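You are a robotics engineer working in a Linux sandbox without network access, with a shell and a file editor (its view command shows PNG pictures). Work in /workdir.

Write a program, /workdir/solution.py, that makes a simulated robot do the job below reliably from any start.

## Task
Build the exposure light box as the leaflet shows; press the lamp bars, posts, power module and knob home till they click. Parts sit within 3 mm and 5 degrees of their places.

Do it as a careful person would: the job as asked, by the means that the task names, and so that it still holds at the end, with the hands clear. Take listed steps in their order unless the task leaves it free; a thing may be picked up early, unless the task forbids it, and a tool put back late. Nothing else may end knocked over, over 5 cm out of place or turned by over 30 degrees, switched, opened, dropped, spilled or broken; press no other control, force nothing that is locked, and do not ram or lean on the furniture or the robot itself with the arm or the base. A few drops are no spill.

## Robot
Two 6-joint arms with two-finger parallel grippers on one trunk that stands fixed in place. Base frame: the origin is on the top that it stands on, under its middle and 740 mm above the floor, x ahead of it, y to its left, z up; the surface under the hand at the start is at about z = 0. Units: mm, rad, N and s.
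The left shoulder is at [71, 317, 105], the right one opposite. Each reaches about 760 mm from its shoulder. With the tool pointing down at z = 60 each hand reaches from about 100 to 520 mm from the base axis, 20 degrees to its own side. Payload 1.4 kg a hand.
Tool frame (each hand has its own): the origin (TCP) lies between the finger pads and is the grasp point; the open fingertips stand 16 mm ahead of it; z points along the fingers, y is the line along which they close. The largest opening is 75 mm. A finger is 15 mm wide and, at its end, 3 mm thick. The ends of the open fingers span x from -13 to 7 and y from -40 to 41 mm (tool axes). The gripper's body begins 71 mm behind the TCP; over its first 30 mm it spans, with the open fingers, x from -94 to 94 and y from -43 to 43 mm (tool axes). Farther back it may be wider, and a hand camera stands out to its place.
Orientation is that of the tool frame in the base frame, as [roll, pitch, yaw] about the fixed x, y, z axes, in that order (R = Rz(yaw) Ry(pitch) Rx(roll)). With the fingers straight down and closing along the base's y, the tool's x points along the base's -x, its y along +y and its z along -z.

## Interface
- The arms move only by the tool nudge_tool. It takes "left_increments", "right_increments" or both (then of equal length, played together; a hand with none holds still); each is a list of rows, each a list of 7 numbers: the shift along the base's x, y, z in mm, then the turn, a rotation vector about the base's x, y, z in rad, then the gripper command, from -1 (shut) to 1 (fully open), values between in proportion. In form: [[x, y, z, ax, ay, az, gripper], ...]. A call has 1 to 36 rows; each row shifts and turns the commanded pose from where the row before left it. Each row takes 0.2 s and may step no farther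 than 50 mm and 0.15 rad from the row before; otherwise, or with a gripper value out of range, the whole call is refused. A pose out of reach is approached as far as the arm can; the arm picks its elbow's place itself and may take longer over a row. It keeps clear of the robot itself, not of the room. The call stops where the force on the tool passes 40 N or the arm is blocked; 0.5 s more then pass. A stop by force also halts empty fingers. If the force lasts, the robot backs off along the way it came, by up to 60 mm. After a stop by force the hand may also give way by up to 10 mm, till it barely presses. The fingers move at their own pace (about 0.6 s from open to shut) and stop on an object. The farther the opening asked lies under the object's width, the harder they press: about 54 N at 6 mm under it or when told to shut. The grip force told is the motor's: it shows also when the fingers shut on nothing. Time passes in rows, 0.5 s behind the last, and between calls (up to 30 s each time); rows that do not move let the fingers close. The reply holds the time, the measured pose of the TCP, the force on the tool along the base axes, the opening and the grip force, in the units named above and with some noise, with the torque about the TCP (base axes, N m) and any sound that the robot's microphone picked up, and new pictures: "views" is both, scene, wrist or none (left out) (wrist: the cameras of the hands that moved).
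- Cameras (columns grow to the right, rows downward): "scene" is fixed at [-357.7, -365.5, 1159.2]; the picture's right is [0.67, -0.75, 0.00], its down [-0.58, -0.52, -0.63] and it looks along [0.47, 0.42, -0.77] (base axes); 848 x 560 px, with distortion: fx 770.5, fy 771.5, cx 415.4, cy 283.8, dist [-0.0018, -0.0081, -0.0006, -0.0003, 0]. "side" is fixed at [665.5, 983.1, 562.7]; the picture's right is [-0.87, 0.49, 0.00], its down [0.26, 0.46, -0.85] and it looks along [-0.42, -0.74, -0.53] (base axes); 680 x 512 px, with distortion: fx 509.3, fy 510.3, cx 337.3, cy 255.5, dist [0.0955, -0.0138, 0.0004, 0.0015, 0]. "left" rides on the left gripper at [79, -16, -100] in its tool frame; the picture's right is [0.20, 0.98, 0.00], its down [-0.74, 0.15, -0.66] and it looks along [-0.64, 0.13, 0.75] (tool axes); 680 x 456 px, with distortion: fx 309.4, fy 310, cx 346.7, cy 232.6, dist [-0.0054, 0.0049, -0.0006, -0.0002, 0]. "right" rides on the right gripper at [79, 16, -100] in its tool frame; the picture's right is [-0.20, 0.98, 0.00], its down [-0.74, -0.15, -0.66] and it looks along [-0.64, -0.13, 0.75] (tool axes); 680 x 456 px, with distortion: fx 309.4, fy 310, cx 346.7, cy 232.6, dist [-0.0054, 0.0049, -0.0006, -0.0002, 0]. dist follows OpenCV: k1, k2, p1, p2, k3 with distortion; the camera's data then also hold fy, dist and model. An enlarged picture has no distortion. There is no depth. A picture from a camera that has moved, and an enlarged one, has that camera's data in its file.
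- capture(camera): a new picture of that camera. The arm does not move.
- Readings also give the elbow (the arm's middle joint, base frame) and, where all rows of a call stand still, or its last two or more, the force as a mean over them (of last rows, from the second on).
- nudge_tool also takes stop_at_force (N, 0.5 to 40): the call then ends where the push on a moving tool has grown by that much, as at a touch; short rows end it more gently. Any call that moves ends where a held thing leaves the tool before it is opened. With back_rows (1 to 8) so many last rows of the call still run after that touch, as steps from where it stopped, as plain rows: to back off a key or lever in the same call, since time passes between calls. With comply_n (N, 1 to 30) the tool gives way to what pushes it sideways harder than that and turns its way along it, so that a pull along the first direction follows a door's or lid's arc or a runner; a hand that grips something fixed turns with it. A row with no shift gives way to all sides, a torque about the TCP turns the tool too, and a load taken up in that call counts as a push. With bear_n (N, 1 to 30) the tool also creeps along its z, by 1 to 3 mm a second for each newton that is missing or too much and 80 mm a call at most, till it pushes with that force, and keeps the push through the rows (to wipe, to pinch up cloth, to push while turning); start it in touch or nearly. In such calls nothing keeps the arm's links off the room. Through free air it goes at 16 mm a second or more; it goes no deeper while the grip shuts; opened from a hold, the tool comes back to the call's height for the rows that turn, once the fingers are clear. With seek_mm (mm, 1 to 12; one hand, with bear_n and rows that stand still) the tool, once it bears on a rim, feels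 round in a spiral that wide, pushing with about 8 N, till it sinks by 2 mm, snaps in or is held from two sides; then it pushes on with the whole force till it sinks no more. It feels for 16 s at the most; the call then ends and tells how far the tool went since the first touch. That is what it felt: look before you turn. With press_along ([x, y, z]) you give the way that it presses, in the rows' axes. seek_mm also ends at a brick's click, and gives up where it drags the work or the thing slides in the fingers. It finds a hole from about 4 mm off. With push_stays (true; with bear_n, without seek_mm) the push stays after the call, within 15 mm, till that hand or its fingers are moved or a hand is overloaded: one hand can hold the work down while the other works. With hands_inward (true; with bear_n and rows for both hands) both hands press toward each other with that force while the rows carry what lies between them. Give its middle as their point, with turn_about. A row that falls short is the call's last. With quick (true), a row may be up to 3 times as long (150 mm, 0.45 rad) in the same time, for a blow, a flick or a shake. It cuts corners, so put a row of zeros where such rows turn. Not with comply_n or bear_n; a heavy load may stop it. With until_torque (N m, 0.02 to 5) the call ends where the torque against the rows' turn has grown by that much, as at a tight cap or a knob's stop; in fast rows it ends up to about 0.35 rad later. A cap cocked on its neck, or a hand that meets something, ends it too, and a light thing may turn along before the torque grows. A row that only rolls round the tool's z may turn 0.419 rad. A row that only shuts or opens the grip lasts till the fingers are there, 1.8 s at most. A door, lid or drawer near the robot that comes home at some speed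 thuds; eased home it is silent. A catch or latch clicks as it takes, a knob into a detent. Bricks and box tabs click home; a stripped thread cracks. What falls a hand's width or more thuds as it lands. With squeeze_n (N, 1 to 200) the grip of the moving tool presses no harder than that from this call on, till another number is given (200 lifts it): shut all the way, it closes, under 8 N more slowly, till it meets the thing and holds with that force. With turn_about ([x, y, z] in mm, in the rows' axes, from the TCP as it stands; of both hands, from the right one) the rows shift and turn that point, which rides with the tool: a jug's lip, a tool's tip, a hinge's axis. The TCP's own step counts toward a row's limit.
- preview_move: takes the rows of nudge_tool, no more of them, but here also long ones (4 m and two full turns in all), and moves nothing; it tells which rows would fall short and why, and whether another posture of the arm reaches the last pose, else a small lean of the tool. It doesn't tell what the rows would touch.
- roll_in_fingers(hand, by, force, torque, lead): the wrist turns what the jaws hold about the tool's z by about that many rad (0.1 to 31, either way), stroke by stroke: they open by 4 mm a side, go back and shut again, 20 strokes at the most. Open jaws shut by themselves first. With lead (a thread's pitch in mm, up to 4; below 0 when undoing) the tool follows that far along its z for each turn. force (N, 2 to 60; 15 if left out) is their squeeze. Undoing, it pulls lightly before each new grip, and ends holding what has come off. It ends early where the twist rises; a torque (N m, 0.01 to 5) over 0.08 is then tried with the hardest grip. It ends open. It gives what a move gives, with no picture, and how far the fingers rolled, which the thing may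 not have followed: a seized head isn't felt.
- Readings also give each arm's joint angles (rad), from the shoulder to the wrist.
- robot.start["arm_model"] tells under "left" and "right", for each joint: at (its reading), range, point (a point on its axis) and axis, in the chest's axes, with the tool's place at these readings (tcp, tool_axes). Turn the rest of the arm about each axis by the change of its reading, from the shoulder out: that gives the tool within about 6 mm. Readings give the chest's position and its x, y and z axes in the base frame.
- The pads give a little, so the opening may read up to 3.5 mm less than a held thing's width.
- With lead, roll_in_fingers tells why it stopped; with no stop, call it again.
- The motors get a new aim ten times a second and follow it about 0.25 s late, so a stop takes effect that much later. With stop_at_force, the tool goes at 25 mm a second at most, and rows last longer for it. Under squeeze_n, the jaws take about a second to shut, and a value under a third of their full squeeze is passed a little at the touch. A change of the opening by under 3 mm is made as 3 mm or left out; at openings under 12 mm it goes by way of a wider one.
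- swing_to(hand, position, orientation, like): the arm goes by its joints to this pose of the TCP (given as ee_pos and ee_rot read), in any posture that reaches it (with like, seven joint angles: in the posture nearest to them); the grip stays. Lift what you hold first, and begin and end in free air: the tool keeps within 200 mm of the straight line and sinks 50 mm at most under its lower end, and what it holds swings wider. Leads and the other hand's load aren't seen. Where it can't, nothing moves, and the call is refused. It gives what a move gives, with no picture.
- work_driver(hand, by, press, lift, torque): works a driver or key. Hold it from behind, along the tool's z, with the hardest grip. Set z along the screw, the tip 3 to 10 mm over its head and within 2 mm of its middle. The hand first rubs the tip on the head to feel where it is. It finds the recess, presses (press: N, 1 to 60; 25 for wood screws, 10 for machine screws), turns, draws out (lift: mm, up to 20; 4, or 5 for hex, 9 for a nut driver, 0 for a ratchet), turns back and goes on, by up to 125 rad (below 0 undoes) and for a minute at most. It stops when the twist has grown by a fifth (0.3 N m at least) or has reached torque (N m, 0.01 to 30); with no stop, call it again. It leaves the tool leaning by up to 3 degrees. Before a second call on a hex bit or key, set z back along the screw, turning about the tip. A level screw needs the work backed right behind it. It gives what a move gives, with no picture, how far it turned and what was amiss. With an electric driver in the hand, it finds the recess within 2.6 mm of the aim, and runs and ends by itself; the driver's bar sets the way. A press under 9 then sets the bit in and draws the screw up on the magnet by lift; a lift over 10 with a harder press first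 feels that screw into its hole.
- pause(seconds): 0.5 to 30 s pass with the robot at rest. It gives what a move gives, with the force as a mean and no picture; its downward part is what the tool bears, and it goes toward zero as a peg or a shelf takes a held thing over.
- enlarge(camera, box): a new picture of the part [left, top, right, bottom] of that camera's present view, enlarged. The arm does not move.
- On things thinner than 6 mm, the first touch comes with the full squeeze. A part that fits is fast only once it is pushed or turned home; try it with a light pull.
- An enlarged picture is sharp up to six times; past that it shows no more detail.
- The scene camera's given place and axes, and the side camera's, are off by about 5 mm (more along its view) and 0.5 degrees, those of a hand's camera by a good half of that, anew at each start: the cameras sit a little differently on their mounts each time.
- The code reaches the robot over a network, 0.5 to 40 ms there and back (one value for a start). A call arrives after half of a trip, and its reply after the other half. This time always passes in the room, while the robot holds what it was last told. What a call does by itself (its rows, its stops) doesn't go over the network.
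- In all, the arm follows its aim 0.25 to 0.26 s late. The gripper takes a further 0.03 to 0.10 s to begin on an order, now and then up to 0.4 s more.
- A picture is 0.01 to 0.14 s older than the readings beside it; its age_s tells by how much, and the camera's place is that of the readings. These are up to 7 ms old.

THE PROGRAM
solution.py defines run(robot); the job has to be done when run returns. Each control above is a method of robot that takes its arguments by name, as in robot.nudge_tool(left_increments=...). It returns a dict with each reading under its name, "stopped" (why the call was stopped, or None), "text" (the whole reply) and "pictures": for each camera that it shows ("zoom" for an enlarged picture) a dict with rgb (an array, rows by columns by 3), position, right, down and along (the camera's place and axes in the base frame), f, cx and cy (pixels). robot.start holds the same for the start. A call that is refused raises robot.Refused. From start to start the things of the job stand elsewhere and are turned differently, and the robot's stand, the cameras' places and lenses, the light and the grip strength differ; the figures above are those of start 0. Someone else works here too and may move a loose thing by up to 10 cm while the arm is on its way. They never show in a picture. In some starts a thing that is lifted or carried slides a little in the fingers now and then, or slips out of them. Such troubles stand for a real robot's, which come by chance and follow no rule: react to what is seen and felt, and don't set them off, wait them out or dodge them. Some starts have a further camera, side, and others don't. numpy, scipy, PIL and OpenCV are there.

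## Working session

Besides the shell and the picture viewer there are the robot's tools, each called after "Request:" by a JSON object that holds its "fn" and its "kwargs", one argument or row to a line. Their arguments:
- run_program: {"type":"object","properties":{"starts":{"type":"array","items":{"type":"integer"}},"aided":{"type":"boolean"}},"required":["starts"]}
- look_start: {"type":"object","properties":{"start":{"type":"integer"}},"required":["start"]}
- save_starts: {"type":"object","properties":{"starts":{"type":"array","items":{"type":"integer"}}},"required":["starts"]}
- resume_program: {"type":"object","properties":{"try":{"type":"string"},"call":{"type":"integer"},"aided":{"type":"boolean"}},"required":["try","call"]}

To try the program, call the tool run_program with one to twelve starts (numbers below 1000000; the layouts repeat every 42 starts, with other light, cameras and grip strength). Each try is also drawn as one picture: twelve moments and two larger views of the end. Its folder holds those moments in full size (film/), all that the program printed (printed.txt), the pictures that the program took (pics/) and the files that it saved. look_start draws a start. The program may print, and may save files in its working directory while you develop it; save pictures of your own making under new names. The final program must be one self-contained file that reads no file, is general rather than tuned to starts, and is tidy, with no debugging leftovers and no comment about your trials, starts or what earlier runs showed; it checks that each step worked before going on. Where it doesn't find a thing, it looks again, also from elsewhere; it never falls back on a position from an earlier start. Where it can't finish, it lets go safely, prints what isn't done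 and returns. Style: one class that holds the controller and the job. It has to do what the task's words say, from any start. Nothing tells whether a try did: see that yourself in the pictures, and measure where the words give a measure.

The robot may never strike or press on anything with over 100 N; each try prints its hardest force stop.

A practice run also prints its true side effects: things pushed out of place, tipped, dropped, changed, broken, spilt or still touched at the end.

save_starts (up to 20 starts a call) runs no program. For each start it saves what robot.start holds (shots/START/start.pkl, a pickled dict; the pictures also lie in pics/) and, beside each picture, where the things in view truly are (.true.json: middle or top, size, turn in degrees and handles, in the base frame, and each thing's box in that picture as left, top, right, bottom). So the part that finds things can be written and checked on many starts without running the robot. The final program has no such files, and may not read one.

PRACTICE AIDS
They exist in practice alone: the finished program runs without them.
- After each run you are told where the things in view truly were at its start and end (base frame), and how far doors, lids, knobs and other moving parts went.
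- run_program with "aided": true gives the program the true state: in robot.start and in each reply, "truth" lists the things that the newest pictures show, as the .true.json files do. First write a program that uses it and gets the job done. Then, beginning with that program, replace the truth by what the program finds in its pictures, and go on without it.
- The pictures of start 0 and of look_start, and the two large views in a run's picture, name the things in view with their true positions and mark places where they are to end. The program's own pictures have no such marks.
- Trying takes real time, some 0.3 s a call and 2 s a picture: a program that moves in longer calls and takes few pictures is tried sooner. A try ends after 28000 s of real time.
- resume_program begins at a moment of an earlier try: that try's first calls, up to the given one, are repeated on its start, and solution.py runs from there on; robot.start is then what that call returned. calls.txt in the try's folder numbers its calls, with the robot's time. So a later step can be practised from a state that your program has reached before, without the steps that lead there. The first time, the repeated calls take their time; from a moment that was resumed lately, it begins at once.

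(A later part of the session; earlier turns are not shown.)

```bash
cd /workdir && cat src/c_kit.py
```

```text
# ---------------------------------------------------------------- the kit
# Kit axes: the origin is on the table under the middle of the box, x runs along the lamp slots, y to the back.

MAT_TOP, PLATE_TOP, POST_TOP = 9.0, 33.0, 93.0
MAT = solid(0, -64, 0, MAT_TOP, 880, 336)
TABLE = solid(0, -95, -40, 0, 1480, 800)
SLOTS = (54, 18, -18, -54)
CORNERS = ((-105, 80), (105, 80), (-105, -80), (105, -80))
POCKET, SHAFT = (-55, -120), (70, -120)
LEAFLET = (pose((0, 115, 0), rot(EX * -0.52)), np.array([solid(0, 40, 0, 300, 420, 80)]))
PLATE = solid(0, -25, 0, PLATE_TOP, 240, 240)
BACK_WALL = solid(0, 340, 0, 1500, 3000, 100)
MAST = np.array([solid(0, 0, 0, 45, 88, 56), solid(0, 0, 0, 45, 56, 88), solid(0, 0, 0, 100, 68, 68),
                 solid(-100, 0, 100, 900, 250, 50), solid(-100, 0, 560, 900, 250, 160)])


def plate_shape():
    top = rim(0, -25, PLATE_TOP, 240, 240, tone=DARKER, step=4)
    edges = [top[0], top[1], top[3]] + rim(*POCKET, PLATE_TOP, 71.9, 29.6, wall=-1, tone=DARKER)
    for y in SLOTS:
        edges += rim(0, y, PLATE_TOP, 152, 17.8, wall=-1, tone=DARKER, step=4)
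        for x in (-64, 64):
            edges += rim(x, y, PLATE_TOP - 4.4, 8, 8, wall=0, tone=DARKER, step=1.5)
    for x, y in CORNERS:
        edges += rim(x, y, PLATE_TOP, 11, 11, wall=-1, tone=DARKER, step=2)
    boxes = [solid(0, y, MAT_TOP, PLATE_TOP, 240, 18) for y in (-72, -36, 0, 36, 72)]
    boxes += [solid(x, -25, MAT_TOP, PLATE_TOP, 44, 240) for x in (-98, 98)]
    return shape(edges, boxes + [solid(0, -25, MAT_TOP, 28, 240, 240)], [('white', solid(0, -25, 30, 34, 240, 240))])


def bar_shape():
    edges, body = block(0, 0, 0, 16, 150, 16), solid(0, 0, 0, 16, 150, 16)
    for x in range(-63, 64, 18):
        edges += rim(x, 0, 17.2, 6.1, 6.1, tone=DARKER, step=1.5, trim=0.7)
    return shape(edges, [body], [('purple', body)])


def module_shape():
    edges, body = block(0, 0, 0, 24, 70, 28, step=2), solid(0, 0, 0, 24, 70, 28)
    for k in range(-4, 5):
        edges += rim(6 * k, 0, 24, 2.35, 20.3, wall=0, tone=DARKER, step=4, trim=0.6)
    return shape(edges, [body], [('green', body)])


def knob_shape():
    edges = ring(0, 0, 0, 15, up=-1) + ring(0, 0, 19.5, 13.85) + barrel(0, 0, 0, 15, 15)
    edges += ring(0, 0, 0, 3.4, wall=-1, up=-1, tone=DARKER)
    boxes = [solid(0, 0, 0, 19.5, 19.5, 19.5), solid(0, 0, 0, 19, 26, 9), solid(0, 0, 0, 19, 9, 26)]
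    return shape(edges, boxes, [('red', solid(0, 0, 0, 19.5, 23, 23))])


def post_shape():
    edges = barrel(0, 0, 73, 78, 3, step=1.2) + ring(0, 0, 81.2, 1.8) + block(0, 0, 0, 12, 10, 10, step=2)[4:]
    boxes = [solid(0, 0, 0, 12, 10, 10), solid(0, 0, 12, 72, 8, 8), solid(0, 0, 72, 81, 4.4, 4.4)]
    for i, j in itertools.product((-6.375, 6.375), repeat=2):
        edges += block(i, j, 12, 72, 7.25, 7.25, step=2.2)[:8]
        a, b = EX * np.sign(i), EY * np.sign(j)
        for at, face, other, tone in ((10 * (a + b), a, b, ANY), (10 * a + 2.75 * b, a, -b, DARKER),
                                      (10 * b + 2.75 * a, b, -a, DARKER)):
            up = np.cross(face, other) * 30
            edges.append(edge(at + EZ * 42 - up, at + EZ * 42 + up, face, other, tone, 2.2))
        boxes.append(solid(i, j, 12, 72, 7.25, 7.25))
    return shape(edges, boxes, [('metal', solid(0, 0, 12, 72, 20, 20))])


def wall_shape(length, colour):
    body = solid(0, 0, 0, 59, length, 4)
    return shape(block(0, 0, 2, 59, length, 4, step=2.5, trim=0.6), [body], [(colour, body)])


def glass_shape():
    edges = block(0, 0, 0, 15.5, 230, 180, step=4) + rim(0, 0, 15.5, 192.1, 142.2, wall=-1, step=4)
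    edges += rim(0, 0, 3, 192.1, 142.2, wall=-1, step=12)
    for x, y in CORNERS:
        edges += ring(x, y, 15.5, 3.8, wall=-1, tone=DARKER)
    boxes = [solid(0, y, 0, 15.5, 230, 19) for y in (-80.5, 80.5)]
    boxes += [solid(x, 0, 0, 15.5, 19, 180) for x in (-105.5, 105.5)]
    return shape(edges, boxes, [('grey', box) for box in boxes])


def lid_shape():
    edges = block(0, 0, 8, 16, 189, 139) + block(0, 0, 16, 38, 70.5, 15.6, step=2, trim=3)
    handle = solid(0, 0, 16, 38, 70.5, 15.6)
    return shape(edges, [solid(0, 0, 0, 16, 189, 139), handle],
                 [('wood', solid(0, 0, 12, 16, 189, 139)), ('black', handle)])


# A colour is a list of soft bounds (weights, none at, full at) on the logarithms of green, red/green and blue/green.
COLOURS = {
    'white': [((1, 0, 0), -0.65, -0.35), ((0, 1, -1), 0.4, 0.2), ((0, 1, 1), -0.4, -0.2), ((0, 1, 1), 0.4, 0.2)],
    'purple': [((0, 0, 1), 0.15, 0.35), ((0, 1, 0), 0, 0.12)],
    'green': [((0, 1, 0), -0.18, -0.3), ((0, 0.44, -1), -0.045, 0.015)],
    'red': [((0, 1, 1), 0.35, 0.65), ((0, 0, 1), 0.2, 0.05)],
    'orange': [((0, 1, 0), 0.2, 0.33), ((0, 0.6, 1), 0.05, -0.1)],
    'wood': [((0, 0, 1), -0.2, -0.26), ((0, 1, 0), 0.3, 0.22), ((0, 1, 0), 0.03, 0.1)],
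    'black': [((1, 0, 0), -0.9, -1.2), ((0, 1, 0), -0.17, -0.08), ((0, 1, 0), 0.38, 0.25), ((0, 0, 1), 0.25, 0.14)],
    'grey': [((1, 0, 0), -1.5, -1.2), ((1, 0, 0), -0.1, -0.25), ((0, 1, 1), -0.1, -0.04), ((0, 1, 1), 0.22, 0.12),
             ((0, 0, 1), -0.05, 0.01)],
    'metal': [((1, 0, 0), -1.9, -1.4), ((1, 0, 0), -0.1, -0.35), ((0, 1, 0), -0.1, -0.05), ((0, 1, -1), 0.45, 0.3),
              ((0, 1, 1), 0.4, 0.2)],
}


def colour_share(name, rgb):
    """How much colours, with the plate's white at 1, look like the named one (0 to 1)."""
    tone = np.log(np.maximum(rgb, 0) + 0.03) @ np.float32([[0, 1, 0], [1, -1, -1], [0, 0, 1]])
    return np.prod([np.clip((tone @ np.float32(w) - none) / (full - none), 0, 1) for w, none, full in COLOURS[name]], 0)


# ---------------------------------------------------------------- the gripper

FINGER_Z = (-62, -50, -38, -25, 0, 16)
FINGER_BACK = (-94, -94, -65, -45, -21, -7)
FINGER_THICK = (23, 23, 17.5, 12.5, 6.5, 3)
FINGER_FRONT, FULL_OPEN, PLAY, HOVER = 6.5, 75.0, 7.0, 6.0
BEAR = 4
TWISTS = list(itertools.product((0, 0.1, -0.1, 0.2, -0.2, 0.3, -0.3), (0, 0.15, -0.15, 0.3, -0.3, 0.55, -0.55)))


def hand_balls():
    """The gripper as balls in tool axes: x, y, z, radius, and how each moves with half of the opening."""
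    balls = []
    for z in (14.5, 10, 4, -4, -14, -26, -40, -54):
        back, r = np.interp(z, FINGER_Z, FINGER_BACK), np.interp(z, FINGER_Z, FINGER_THICK) / 2
        for x, side in itertools.product(np.linspace(back + r, FINGER_FRONT - r, 3 if z > -20 else 4), (-1, 1)):
            balls.append((x, side * r, z, r, side))
    balls += [(x, y, -76, 14, 0) for x in (-83, -57, -31, -5) for y in (-32, 0, 32)]
    balls += [(-44, 0, z, 32, 0) for z in (-108, -138, -168)] + [(-82, 0, -100, 17, 0)]
    return np.array(balls + [(x, 0, -117, 15, 0) for x in (10, 35, 60)] + [(88, y, -110, 17, 0) for y in (-17, 17)])


HAND = hand_balls()
HAND_CORE = np.flatnonzero(HAND[:, 3] > 6).tolist() + [0, 1, 4, 5]
ARM_BALLS = ([(0, (0, 0, 30), 50), (1, (0, 0, 0), 52)] + [(1, (0, 0, z), 40) for z in (60, 110, 160, 210)]
             + [(2, (0, 0, 0), 56), (2, (45, 0, 45), 88)] + [(2, (x, 0, 56), 42) for x in (145, 195, 245)]
             + [(3, (35, 0, 45), 36), (3, (72, 0, 68), 42)])


def robot_balls(hand, q, opening):
    """Middles and radii of the balls that cover an arm (first those of the gripper), and the tool's pose."""
    places, turns, T = chain(hand, q)
    local = HAND[:, :3] + np.outer(HAND[:, 4], EY) * opening / 2
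    arm = np.stack([places[..., j, :] + turns[..., j, :, :] @ np.array(at, float) for j, at, _ in ARM_BALLS], -2)
    middles = np.concatenate([local @ np.swapaxes(T[..., :3, :3], -1, -2) + T[..., None, :3, 3], arm], -2)
    return middles, np.r_[HAND[:, 3], [b[2] for b in ARM_BALLS]], T


def finger_boxes(opening):
    """The fingers as stacks of boxes in tool axes."""
    z = np.array([16, 11, 5, -2, -10, -20, -32, -45, -62])
    back, thick = (np.interp((z[1:] + z[:-1]) / 2 - 1, FINGER_Z, v) for v in (FINGER_BACK, FINGER_THICK))
    return np.array([solid((b + FINGER_FRONT) / 2, side * (opening + t + 0.6) / 2, low, high + 0.6,
                           FINGER_FRONT - b + 2, t + 1)
                     for side in (-1, 1) for b, t, low, high in zip(back, thick, z[1:], z)])


def opening_for(width, twist=(0, 0, 0)):
    """The opening that clears a part's width, when the fingers meet it askew by a twist."""
    skew = np.linalg.norm(twist, axis=-1)
    return np.minimum(width / np.cos(skew) + 22 * np.tan(skew) + PLAY, FULL_OPEN)


def tools_at(T, grasps, twist):
    """Tool poses of grasps on a part at pose T, rolled and turned about their pads by a twist."""
    tools = T @ grasps
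    if twist.any():
        pads = tools[:, :3] @ np.r_[PAD, 1]
        roll = Rotation.from_rotvec(twist[0] * unit(np.cross(tools[:, :3, 1], EZ))).as_matrix()
        tools[:, :3, :3] = rot(EZ * twist[2]) @ roll @ tools[:, :3, :3]
        tools[:, :3, 3] = pads - tools[:, :3, :3] @ PAD
    return tools


def grasps_on(hull, rests, box, axis, spots, weight=0.0, lean=np.pi, penalty=0.0):
    """Ways to pinch a box of a part across one axis, with the pads' ends at the given spots."""
    box, close = np.array(box), np.eye(3)[axis]
    pad = np.array([(x, 0, z) for z in np.arange(-9, 16, 2.0) for x in np.arange(-20.5, FINGER_FRONT, 2.0)
                    if x > np.interp(z, FINGER_Z, FINGER_BACK)])
    body, hand = HAND[HAND[:, 2] < -50], HAND[:, :3] + np.outer(HAND[:, 4], EY) * box[3 + axis]
    found = []
    for spot, angle, side in itertools.product(spots, np.radians(np.arange(-170, 181, 10)), (1, -1)):
        z = rot(close * angle) @ (-EZ if axis < 2 else EY)
        R = np.array([np.cross(close * side, z), close * side, z]).T
        G = pose(np.array(spot) - R @ PAD, R)
        touch = carry(G, pad)[box_distance(carry(G, pad), box) < 0]
        above = max((carry(rest @ G, hand)[:, 2] - HAND[:, 3]).min() for rest in rests)
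        if abs(angle) > lean or len(touch) < 14 or above < -6:
            continue
        if min((box_distance(carry(G, body[:, :3]), b) - body[:, 3]).min() for b in hull) > 3:
            lever = touch.mean(0) - box[:3]
            cost = 25 / len(touch) + 0.7 * angle ** 2 * (axis < 2) + weight * np.hypot(*lever[:2]) + penalty
            found.append(np.r_[G.ravel(), 2 * box[3 + axis], cost])
    return found


def kind(name, form, seats, entry, clicks, grasps, bite=2.2, hull=None, turns=2, rests=(), tilts=(), stands=True,
         floats=False):
    """A sort of part.

    entry: how far it goes into its seat; bite: how much of that shows that it fits; turns: its symmetry;
    rests: the quarter rolls in which it can also lie; tilts: by how many degrees it may lean toward the robot
    on entering; stands: whether it may be set down bare; floats: whether its seat leaves it much play.
    """
    hull = form.boxes if hull is None else np.array(hull)
    rests = [pose(-EZ * (skin(hull) @ R[2]).min(), R) for R in about(0, np.array((0, *rests)) * np.pi / 2)]
    g = np.array([row for how in grasps for row in grasps_on(hull, rests, *how)])
    return Record(name=name, form=form, seats=[flat(*s) for s in seats], entry=entry, bite=bite, clicks=clicks,
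                  hull=hull, skin=skin(hull), middle=(skin(hull).min(0) + skin(hull).max(0)) / 2,
                  sole=skin(hull)[skin(hull)[:, 2] < 1], tilts=np.radians((0, *tilts)), stands=stands, floats=floats,
                  grasps=g[:, :16].reshape(-1, 4, 4), widths=g[:, 16], costs=g[:, 17],
                  turns=np.array([flat(0, 0, 0, 2 * np.pi * k / turns) for k in range(turns)]), rests=rests)


def kit_kinds():
    """The parts in the leaflet's order."""
    bar, module, glass, lid = bar_shape(), module_shape(), glass_shape(), lid_shape()
    knob, post = solid(0, 0, 0, 20, 30, 30), solid(0, 0, 12, 72, 20, 20)
    along = lambda xs, zs, y=0: [(x, y, z) for x in xs for z in zs]

    def wall(name, length, colour, seats):
        form = wall_shape(length, colour)
        spots = along(np.linspace(-1, 1, 7) * (length / 2 - 28), (41, 51))
        return kind(name, form, seats, 60, False, [(form.boxes[0], 1, spots, 0.006, 1.45)],
                    bite=4, rests=(1,), tilts=(2, 4, 7, 10, 13, 16, 20), stands=False)

    return [
        kind('lamp bar', bar, [(0, y, PLATE_TOP - 5) for y in SLOTS], 5, True,
             [(bar.boxes[0], 1, along((-44, -22, 0, 22, 44), (11.5, 13, 14.5)), 0.02),
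              (bar.boxes[0], 1, along((-60, -30, 0, 30, 60), (3, 12)), 0.03, np.pi, 0.5),
              (bar.boxes[0], 2, [(x, y, 8) for x in (-60, -30, 0, 30, 60) for y in (-5, 5)], 0.03, np.pi, 1)],
             rests=(1, 2, 3), tilts=(2, 4, 5.5)),
        kind('power module', module, [(*POCKET, PLATE_TOP - 7)], 7, True,
             [(module.boxes[0], 1, along((-12, 0, 12), (10, 14, 17)), 0.03),
              (module.boxes[0], 2, [(0, -7, 12), (0, 7, 12)], 0, np.pi, 1)], rests=(1, 2, 3)),
        kind('timer knob', knob_shape(), [(*SHAFT, PLATE_TOP + 1)], 12, True,
             [(knob, 1, along((0,), (9, 11.5)))], hull=[solid(0, 0, 0, 20, 29, 29)], turns=24, rests=(1, 2, 3)),
        kind('corner post', post_shape(), [(x, y, PLATE_TOP - 12) for x, y in CORNERS], 12, True,
             [(post, 1, along((0,), (40, 50, 60)))], turns=4, rests=(1, 3), tilts=(2,),
             hull=[post, solid(0, 0, 0, 12, 10, 10), solid(0, 0, 72, 81, 6, 6)]),
        wall('long wall', 200, 'black', [(0, y, PLATE_TOP) for y in (80, -80)]),
        wall('short wall', 150, 'orange', [(x, 0, PLATE_TOP, np.pi / 2) for x in (-105, 105)]),
        kind('glass top', glass, [(0, 0, POST_TOP)], 9, False,
             [(glass.boxes[0], 1, along((-76, -40, 0, 40, 76), (12.5, 14, 15.5), -80.5), 0.08, 1.3),
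              (glass.boxes[2], 0, [(-105.5, y, z) for y in (-52, -26, 0, 26, 52) for z in (12.5, 14, 15.5)],
               0.08, 1.3, 0.4)], bite=5, hull=[*glass.boxes, solid(0, 0, 0, 6, 192, 142)], floats=True),
        kind('pressure lid', lid, [(0, 0, POST_TOP + 6)], 10, False,
             [(lid.boxes[1], 1, along((-18, 0, 18), (25, 28)), 0.03, 1.3),
              (lid.boxes[1], 0, along((0,), (24, 27)), 0.03, 1.3, 0.8)], bite=5, tilts=(2, 4, 7), floats=True),
    ]


def kit_racks(kinds):
    """The racks that posts and walls come in: each one's shape when filled, its own boxes, and what stands where."""
    post, long_wall, short_wall = kinds[3:6]
    strip, combs = [(0, 0, 0, 14, 28, 197)], [(x, 0, 0, 18, 14, 130) for x in (-50, 50)]
    racks = []
    for blocks, sorts, pitch in ((combs, [short_wall] * 2 + [long_wall] * 2, 34), (strip, [post] * 4, 55)):
        members = [(sort, np.array([0, (k - 1.5) * pitch, 2])) for k, sort in enumerate(sorts)]
        bare = shape(sum((block(*b) for b in blocks), []), [solid(*b) for b in blocks], [])
        racks.append((grouped([(bare, np.zeros(3))] + [(sort.form, at) for sort, at in members]), bare.boxes, members))
    return racks


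def tilted(sort, T, axis, angle):
    """Pose T leant about a level axis, with the part's lowest point kept at its height."""
    leant = turned(T, np.r_[0, 0, 0, axis * angle], carry(T, sort.middle) * (1, 1, 0) + EZ * lowest(sort, T))
    return shifted(leant, EZ * (lowest(sort, T) - lowest(sort, leant)))


def lowest(sort, T):
    return carry(T, sort.skin)[:, 2].min()


def ground(P):
    """The height of the table, the mat or the plate under points."""
    on = lambda box: (np.abs(P[..., :2] - box[:2]) < box[3:5]).all(-1)
    return np.maximum(on(MAT) * MAT_TOP, on(PLATE) * PLATE_TOP)


def laid(sort, T):
    """The pose in which a part that is about level at T comes to rest on the ground, across a step if need be."""
    middle = carry(T, sort.middle)
    P = carry(T, skin(sort.hull, 8))
    P = P[P[:, 2] < P[:, 2].min() + 1]
    levers = np.c_[np.ones(len(P)), np.cross(P - middle, EZ)[:, :2]]
    x = linprog((1, 0, 0), -levers, P[:, 2] - ground(P), bounds=[(None, None), (-0.45, 0.45), (-0.45, 0.45)]).x
    return turned(T, np.r_[0, 0, x, 0], middle)


def at_rest(sort, T):
    """The pose in which a part comes to rest when let go at T."""
    up = max((T[:3, :3] @ rest[2, :3] for rest in sort.rests), key=lambda v: v[2])
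    tip = unit(np.cross(up, EZ)) * np.arccos(min(up[2], 1))
    return laid(sort, turned(T, np.r_[0, 0, 0, tip], carry(T, sort.middle)))
```

```bash
cd /workdir && cat src/m_class.py src/p_plan.py
```

```text
# ---------------------------------------------------------------- the controller and the job


class LightBoxBuilder:
    """Drives the two arms and builds the box. Poses are in kit axes, and joints are true ones unless called read."""

    def __init__(self, robot):
        self.robot = robot
        self.random = np.random.default_rng(1)
        self.plate, self.kinds = plate_shape(), kit_kinds()
        self.stand = np.eye(4)
        self.fixtures = [(np.eye(4), np.array([solid(0, 0, -40, 80, 3000, 3000), solid(800, 0, 0, 270, 600, 3000)]))]
        self.parts = [Record(kind=sort, pose=None, seat=None, seen_by=None) for sort in self.kinds for _ in sort.seats]
        self.heard, self.headroom, self.dither = '', 0, 0.0
        self.arms = {hand: Record(name=hand, error=np.zeros(24), stand=np.eye(4), sightings=[], bias=np.zeros(6),
                                  way=np.zeros(6), lead=np.zeros(6), grip=1.0, part=None) for hand in SIDE}
        self.absorb(robot.start)
        self.cameras = {name: shot_of(picture) for name, picture in robot.start['pictures'].items()}
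        for name, camera in self.cameras.items():
            camera.mount = inv(self.arms[name].read_pose) @ camera.pose if name in SIDE else camera.pose
        for arm in self.arms.values():
            arm.aim = arm.goal = arm.read

    # ------------------------------------------------------------ readings

    def absorb(self, reply):
        """Takes in a reply. The tool's pose is read more finely than the joints, so it refines them."""
        for hand, arm in self.arms.items():
            arm.read_pose = pose(reply[hand + '_ee_pos'], Rotation.from_euler('xyz', reply[hand + '_ee_rot']).as_matrix())
            q = joints_of(hand, reply[hand + '_joint angles'])
            J = jacobian(q) * np.repeat((15000, 2000), 3)[:, None]
            miss = motion(tool_pose(hand, q), arm.read_pose) * np.repeat((15, 2000), 3)
            arm.read = q + np.linalg.solve(J.T @ J + np.eye(6) * 700 ** 2, J.T @ miss)
            arm.force, arm.opening = np.array(reply[hand + '_ft_force']), reply[hand + '_opening']
            if arm.part:
                arm.part.pose = self.tool(arm) @ arm.hold
        self.heard += str(reply.get('heard', ''))

    def joints(self, arm):
        return true_joints(arm.read, arm.error)

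    def tool(self, arm, q=None):
        return arm.stand @ tool_pose(arm.name, self.joints(arm) if q is None else q)

    def solve(self, arm, T):
        """Joints for tool poses, and their room to the limits, both as they truly stand and as they are read."""
        q, room = solve_arm(arm.name, inv(arm.stand) @ T)
        read_room = solve_arm(arm.name, inv(arm.stand @ pose(EX * made_up(arm.error))) @ T, arm.error[:6])[1]
        return q, np.minimum(room, read_room)

    def other(self, arm):
        return next(a for a in self.arms.values() if a is not arm)

    # ------------------------------------------------------------ moving

    def send(self, arm, aims, **how):
        """Plays joint commands as rows of tool increments."""
        rows, last = [], arm.aim
        for aim in np.clip(aims, JOINT_LOW, JOINT_HIGH):
            d = motion(tool_pose(arm.name, last), tool_pose(arm.name, aim))
            n = int(max(np.linalg.norm(d[:3]) / 49, np.linalg.norm(d[3:]) / 0.148)) + 1
            rows += [np.r_[d / n, arm.grip].tolist()] * n
            last = aim
        arm.aim = last
        for i in range(0, len(rows), 36):
            reply = self.robot.nudge_tool(**{arm.name + '_increments': rows[i:i + 36]}, **how)
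            self.absorb(reply)
            stopped = reply['stopped'] or next((v for k, v in reply.items() if 'out of reach' in k), None)
            if stopped:
                arm.aim, arm.goal, (arm.bias, arm.way, arm.lead) = arm.read, arm.read, np.zeros((3, 6))
                raise RuntimeError(f'the {arm.name} arm was stopped: {stopped}')

    def follow(self, arm, path, rest=1, force=None, trust=1.0):
        """Goes along joints given row by row, leading each joint by its friction.

        With a force, the soft joints are led further, so that the fingertips come to push down with it.
        Without one the tool is in free air, and a share (trust) of what it falls short by is made up for from then on.
        """
        path, aims = np.asarray(path), []
        leads = np.linspace(arm.lead, (force or 0) * press_lead(path[-1]), len(path) + 1)[1:]
        for goal, lead in zip(read_joints(path, arm.error), leads):
            arm.way, arm.goal, arm.lead = np.clip(arm.way + (goal - arm.goal) / 0.003, -1, 1), goal, lead
            aims.append(goal + arm.bias + arm.way * FRICTION_LAG + lead)
        self.send(arm, aims + aims[-1:] * rest)
        if force is None:
            arm.bias = arm.bias + trust * np.clip(arm.goal - arm.read, -0.06, 0.06)

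    def straight(self, arm, T, pace=20, **how):
        """Moves the tool in a straight line."""
        begin = true_joints(arm.goal, arm.error)
        start = self.tool(arm, begin)
        d = gap(start, self.eased(arm, T))
        n = int(np.linalg.norm(d[:3]) / 8 + np.linalg.norm(d[3:]) / 0.05) + 1
        q, room = self.solve(arm, np.array([nudged(start, d * k / n) for k in range(1, n + 1)]))
        if room.min() < -0.06:
            raise RuntimeError(f'a pose is out of reach of the {arm.name} arm')
        self.follow(arm, paced(arm.name, [begin, *q], pace), **how)

    def settle(self, arm, T, trusts=(1, 0.5)):
        """Brings the tool to a pose in free air.

        The joints stick, have play and stop with some scatter, so they always take the same run-up,
        and their misses are averaged over several of them.
        """
        T = self.eased(arm, T)
        goal, above = self.solve(arm, np.array([T, shifted(T, EZ * 8)]))[0]
        back = above - goal + RUN_UP * np.sign(above - goal - 0.001)
        for trust in trusts:
            self.follow(arm, goal + np.outer((1, 1, 0.5, 0), back), trust=trust)

    def bear(self, arm, force, rows=3):
        """Makes the fingertips push straight down where they are."""
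        self.follow(arm, [self.joints(arm)] * rows, force=force)

    def fingers(self, arm, opening, rows=3, **how):
        arm.grip = float(np.clip(2 * opening / FULL_OPEN - 1, -1, 1))
        self.send(arm, [arm.aim] * rows, **how)

    # ------------------------------------------------------------ keeping clear

    def bodies(self, *without):
        """All that stands about, as (pose, boxes)."""
        lying = [(p.pose, p.kind.hull) for p in self.parts if p.pose is not None and not any(p is w for w in without)]
        return [*self.fixtures, (self.stand, MAST), *lying]

    def balls(self, arm, q=None, opening=None):
        middles, radii, T = robot_balls(arm.name, self.joints(arm) if q is None else q,
                                        arm.opening if opening is None else opening)
        return carry(arm.stand, middles), radii, arm.stand @ T

    def clearance(self, arm, q, opening, bodies, load=None, alone=False):
        """For each row of joints, the least distance of the arm and its load (points in tool axes) from anything."""
        P, r, T = self.balls(arm, q, opening)
        foot = slice(len(HAND), len(HAND) + 6)
        room = ball_distance(P[:, HAND_CORE], r[HAND_CORE], P[:, foot], r[foot]) - 5
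        Q, s, _ = self.balls(self.other(arm), parked(self.other(arm).name) if alone else None)
        near = np.r_[HAND_CORE, len(HAND):len(s)]
        moving = np.r_[:len(HAND), len(HAND) + 2:len(r)]
        P, r = P[:, moving], r[moving]
        if load is not None:
            P = np.concatenate([P, load @ np.swapaxes(T[:, :3, :3], 1, 2) + T[:, None, :3, 3]], 1)
            r = np.r_[r, np.ones(len(load))]
        return np.min([room, ball_distance(P, r, Q[near], s[near]) - 5, body_distance(P, r, bodies),
                       (P[..., 2] - r).min(1) - self.headroom], 0)

    def route(self, arm, goal):
        """A clear path by the joints to the goal, as its corners."""
        start, bodies = self.joints(arm), self.bodies(arm.part)
        load = None if arm.part is None else carry(arm.hold, arm.part.kind.skin)
        check = lambda q: np.minimum(self.clearance(arm, q, arm.opening, bodies, load), wrist_radius(q) - 60)
        ends = check(np.array([start, goal])) - 2
        paths = [[start, goal]]
        for scale in np.geomspace(0.1, 0.9, 240):
            detour = self.random.normal(size=(2, 6)) * (0.4, 0.5, 0.5, 0.5, 0.4, 0.4) - (0, 1, 0.2, 0, 0, 0)
            via = start + np.outer(np.sort(self.random.beta(0.5, 0.5, 2)), goal - start) + scale * detour
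            paths.append([start, *np.clip(via, JOINT_LOW + 0.15, JOINT_HIGH - 0.1), goal])
        paths.sort(key=lambda corners: np.linalg.norm(np.diff(corners, axis=0), axis=1).sum())
        for margin, corners in itertools.product((25, 12, 4), paths if ends[1] > -2 else ()):
            q = np.vstack([np.linspace(a, b, int(np.abs(b - a).max() / 0.04) + 2) for a, b in zip(corners, corners[1:])])
            gone = np.abs(q[:, None] - np.array([start, goal])).max(2)
            need = np.minimum((np.minimum(ends, margin) + 4 * margin * gone).min(1), margin)
            if (check(q[2::5]) > need[2::5]).all() and (check(q) > need).all():
                return corners
        raise RuntimeError(f'no clear way for the {arm.name} arm')

    def travel(self, arm, goal, rest=1):
        """Takes the arm to the given joints round all things, after moving the other arm off if need be."""
        for last in (False, True):
            try:
                return self.follow(arm, paced(arm.name, self.route(arm, goal), 44 if arm.part is None else 34), rest)
            except RuntimeError as trouble:
                trace('travel:', trouble)
                if last or not any(word in str(trouble) for word in ('no clear way', 'would meet')):
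                    raise
                self.park(self.other(arm))

    def post(self, arm, q):
        """Takes a hand's camera to a vantage, or as far toward it as it can go."""
        try:
            self.travel(arm, q, rest=2)
        except RuntimeError as trouble:
            print(f'Looking from elsewhere: {trouble}')
            self.send(arm, [arm.aim] * 2)

    def park(self, arm, *swing):
        goal = parked(arm.name, *swing)
        if np.abs(goal - self.joints(arm)).max() > 0.1:
            self.follow(arm, paced(arm.name, self.route(arm, goal), 44))

    # ------------------------------------------------------------ planning

    def relays(self, sort, part, count):
        """Random free and level places where a part can be set down to be taken anew."""
        spots = skin([solid(0, -170, 0, 0, 1200, 420)], 20)[::2]
        far = np.min([np.linalg.norm(spots - carry(self.stand, foot), axis=1) for foot in ARM_FOOT.values()], 0)
        found = []
        for x, y, _ in self.random.permutation(spots[(far > 170) & (far < 560)]):
            if len(found) >= count:
                break
            rest = sort.rests[self.random.integers(len(sort.rests)) * (self.random.random() < 0.4)]
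            T = flat(x, y, 0, self.random.uniform(0, 2 * np.pi)) @ rest
            P = carry(T, skin(sort.hull, 22, 6))
            under = ground(P)
            if np.ptp(under) == 0 and under[0] < PLATE_TOP:
                P[:, 2] = under[0] + 12
                if body_distance(P[None], 0, self.bodies(part)[2:])[0] > 14:
                    found.append(shifted(T, EZ * under[0]))
        return found

    def stops(self, sort, parts, seat, relays, twists):
        """The poses at which a hand may take or put a part on its way, with what each costs.

        Each belongs to a place, of which 0 is the seat. With a twist, the fingers meet the part askew and right it.
        """
        found = []

        def add(place, T, rise, take=np.inf, put=np.inf, part=None, twist=np.zeros(3)):
            found.extend(Record(place=place, pose=T @ turn, seat=seat @ turn, rise=rise, take=take, put=put,
                                part=part, twist=twist) for turn in sort.turns)

        for tilt in sort.tilts:
            add(0, tilted(sort, shifted(seat, EZ * sort.entry), EX, tilt), 6, put=25 * tilt + 0.5 * (tilt > 0))
        for (k, part), (roll, yaw) in itertools.product(enumerate(parts, 1), twists):
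            add(k, part.pose, 22, take=25 * abs(roll) + 14 * abs(yaw), part=part, twist=np.array([roll, 0, yaw]))
        for k, T in enumerate(relays, 1 + len(parts)):
            add(k, T, 15, take=0, put=4 + 2 * (T[2, 2] < 0.7))
            for roll in (-0.55, 0.55) if len(sort.rests) == 4 and len(sort.turns) == 2 else ():
                add(k, shifted(tilted(sort, T, T[:3, 0], roll), EZ * 2), 15, put=7)
        return found

    def reach_costs(self, arm, stops, grasps, widths):
        """For each stop and grasp, the cost of the arm's posture, and how far the hand stays above the ground."""
        tools = np.array([tools_at(s.pose, grasps, s.twist) for s in stops])
        rise, floor = np.array([(s.rise, min(ground(s.pose[:3, 3]), s.pose[2, 3])) for s in stops]).T
        room, twist = self.solve(arm, tools)[1], np.array([s.twist for s in stops])
        i, j = np.nonzero(room > 0.025)
        raised, up, height = tools[i, j], tools[i, j, 2], np.zeros(room.shape)
        raised[:, 2, 3] += rise[i]
        room[i, j] = np.minimum(room[i, j], self.solve(arm, raised)[1])
        balls = up[:, :3] @ HAND[:, :3].T + np.outer(up[:, 1] * opening_for(widths[j], twist[i]) / 2, HAND[:, 4])
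        height[i, j] = (balls - HAND[:, 3]).min(1, initial=60) + up[:, 3] - floor[i]
        return np.where(room > 0.025, 0.15 / (np.abs(room) + 0.1), np.inf) + 0.6 * (1 + tools[..., 2, 2]), height

    def plan(self, sort, seat, holder=None):
        """The next move of the cheapest way to bring a part of a sort to its seat, by way of relays if need be.

        Gives the arm, the stop to take it at (None if the holder has it already), the stop to put it at, and the grasp;
        or None if there is no way.
        """
        arms, grasps, widths, costs = list(self.arms.values()), sort.grasps, sort.widths, sort.costs
        parts = [p for p in self.parts if p.kind is sort and p.pose is not None and p.seat is None and not holder]
        if holder:
            grasps, widths, costs = np.r_[grasps, [inv(holder.hold)]], np.r_[widths, holder.width], np.r_[costs, np.inf]
        for count, twists, enough in ((0, TWISTS[:1], 8), (60, TWISTS, 25), (200, TWISTS, 99)):
            mover = holder.part if holder else parts[0] if len(parts) == 1 else None
            stops = self.stops(sort, parts, seat, self.relays(sort, mover, count * sort.stands), twists)
            place, take, put = np.array([(s.place, s.take, s.put) for s in stops]).T
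            reach, clear = np.concatenate([[self.reach_costs(arm, stops[i:i + 50], grasps, widths) for arm in arms]
                                           for i in range(0, len(stops), 50)], 2).swapaxes(0, 1)
            a, s, g = np.nonzero((reach < np.inf) & (clear > 0.3))
            reach, clear, place = reach[a, s, g], clear[a, s, g], place[s].astype(int)
            reach += self.dither * self.random.random(len(reach))
            checked = np.zeros(len(reach), bool)
            while True:
                cost = reach + np.where(clear > 0.3, 1.5 / (np.abs(clear) + 0.5), np.inf)
                to_go = np.r_[0, np.full(len(stops), np.inf)]
                for _ in range(4):
                    putting, holding = cost + put[s] + to_go[place], np.full((2, len(grasps)), np.inf)
                    np.minimum.at(holding, (a, g), putting)
                    taking = cost + take[s] + costs[g] + holding[a, g]
                    np.minimum.at(to_go, place, taking)
                first = (a == arms.index(holder)) & (g == len(grasps) - 1) if holder else place <= len(parts)
                totals = np.where(first, putting if holder else taking, np.inf)
                if totals.min(initial=np.inf) > enough:
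                    break
                way = [totals.argmin()]
                while place[way[-1]]:
                    last = way[-1]
                    if len(way) % 2 == bool(holder):
                        way.append(np.where(place == place[last], taking, np.inf).argmin())
                    else:
                        way.append(np.where((a == a[last]) & (g == g[last]), putting, np.inf).argmin())
                k = next((k for k in way if not checked[k]), None)
                if k is None:
                    trace('plan', sort.name, totals.min(), [(arms[a[k]].name, stops[s[k]].pose[:3, 3].round().tolist(), round(np.degrees(np.arccos(-(stops[s[k]].pose @ grasps[g[k]])[2, 2].clip(-1, 1)))), round(clear[k], 1), round(stops[s[k]].put, 1) if stops[s[k]].part is None else stops[s[k]].twist.tolist()) for k in way])
                    return Record(arm=arms[a[way[0]]], take=None if holder else stops[s[way[0]]],
                                  put=stops[s[way[not holder]]], grasp=grasps[g[way[0]]], width=widths[g[way[0]]])
                row = np.flatnonzero((a == a[k]) & (s == s[k]))
                clear[row], checked[row] = self.hand_room(arms[a[k]], stops[s[k]], mover,
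                                                          grasps[g[row]], widths[g[row]]), True
        return None

    def hand_room(self, arm, stop, mover, grasps, widths):
        """How far an arm stays from everything when it comes down to a stop and opens its fingers, for each grasp."""
        bodies, least = self.bodies(stop.part, mover), np.full(len(grasps), 60.0)
        sunk, above = pose(stop.seat[:3, 3], stop.pose[:3, :3]), shifted(stop.pose, EZ * 45)
        for T, width in itertools.product([stop.pose, above] + [sunk] * (stop.place == 0), np.unique(widths)):
            some = widths == width
            q, room = self.solve(arm, tools_at(T, grasps[some], stop.twist))
            clear = self.clearance(arm, q, opening_for(width, stop.twist), bodies, alone=True)
            least[some] = np.minimum(least[some], np.where(room > 0.025, clear, 60 * (T is above)))
        return least
```

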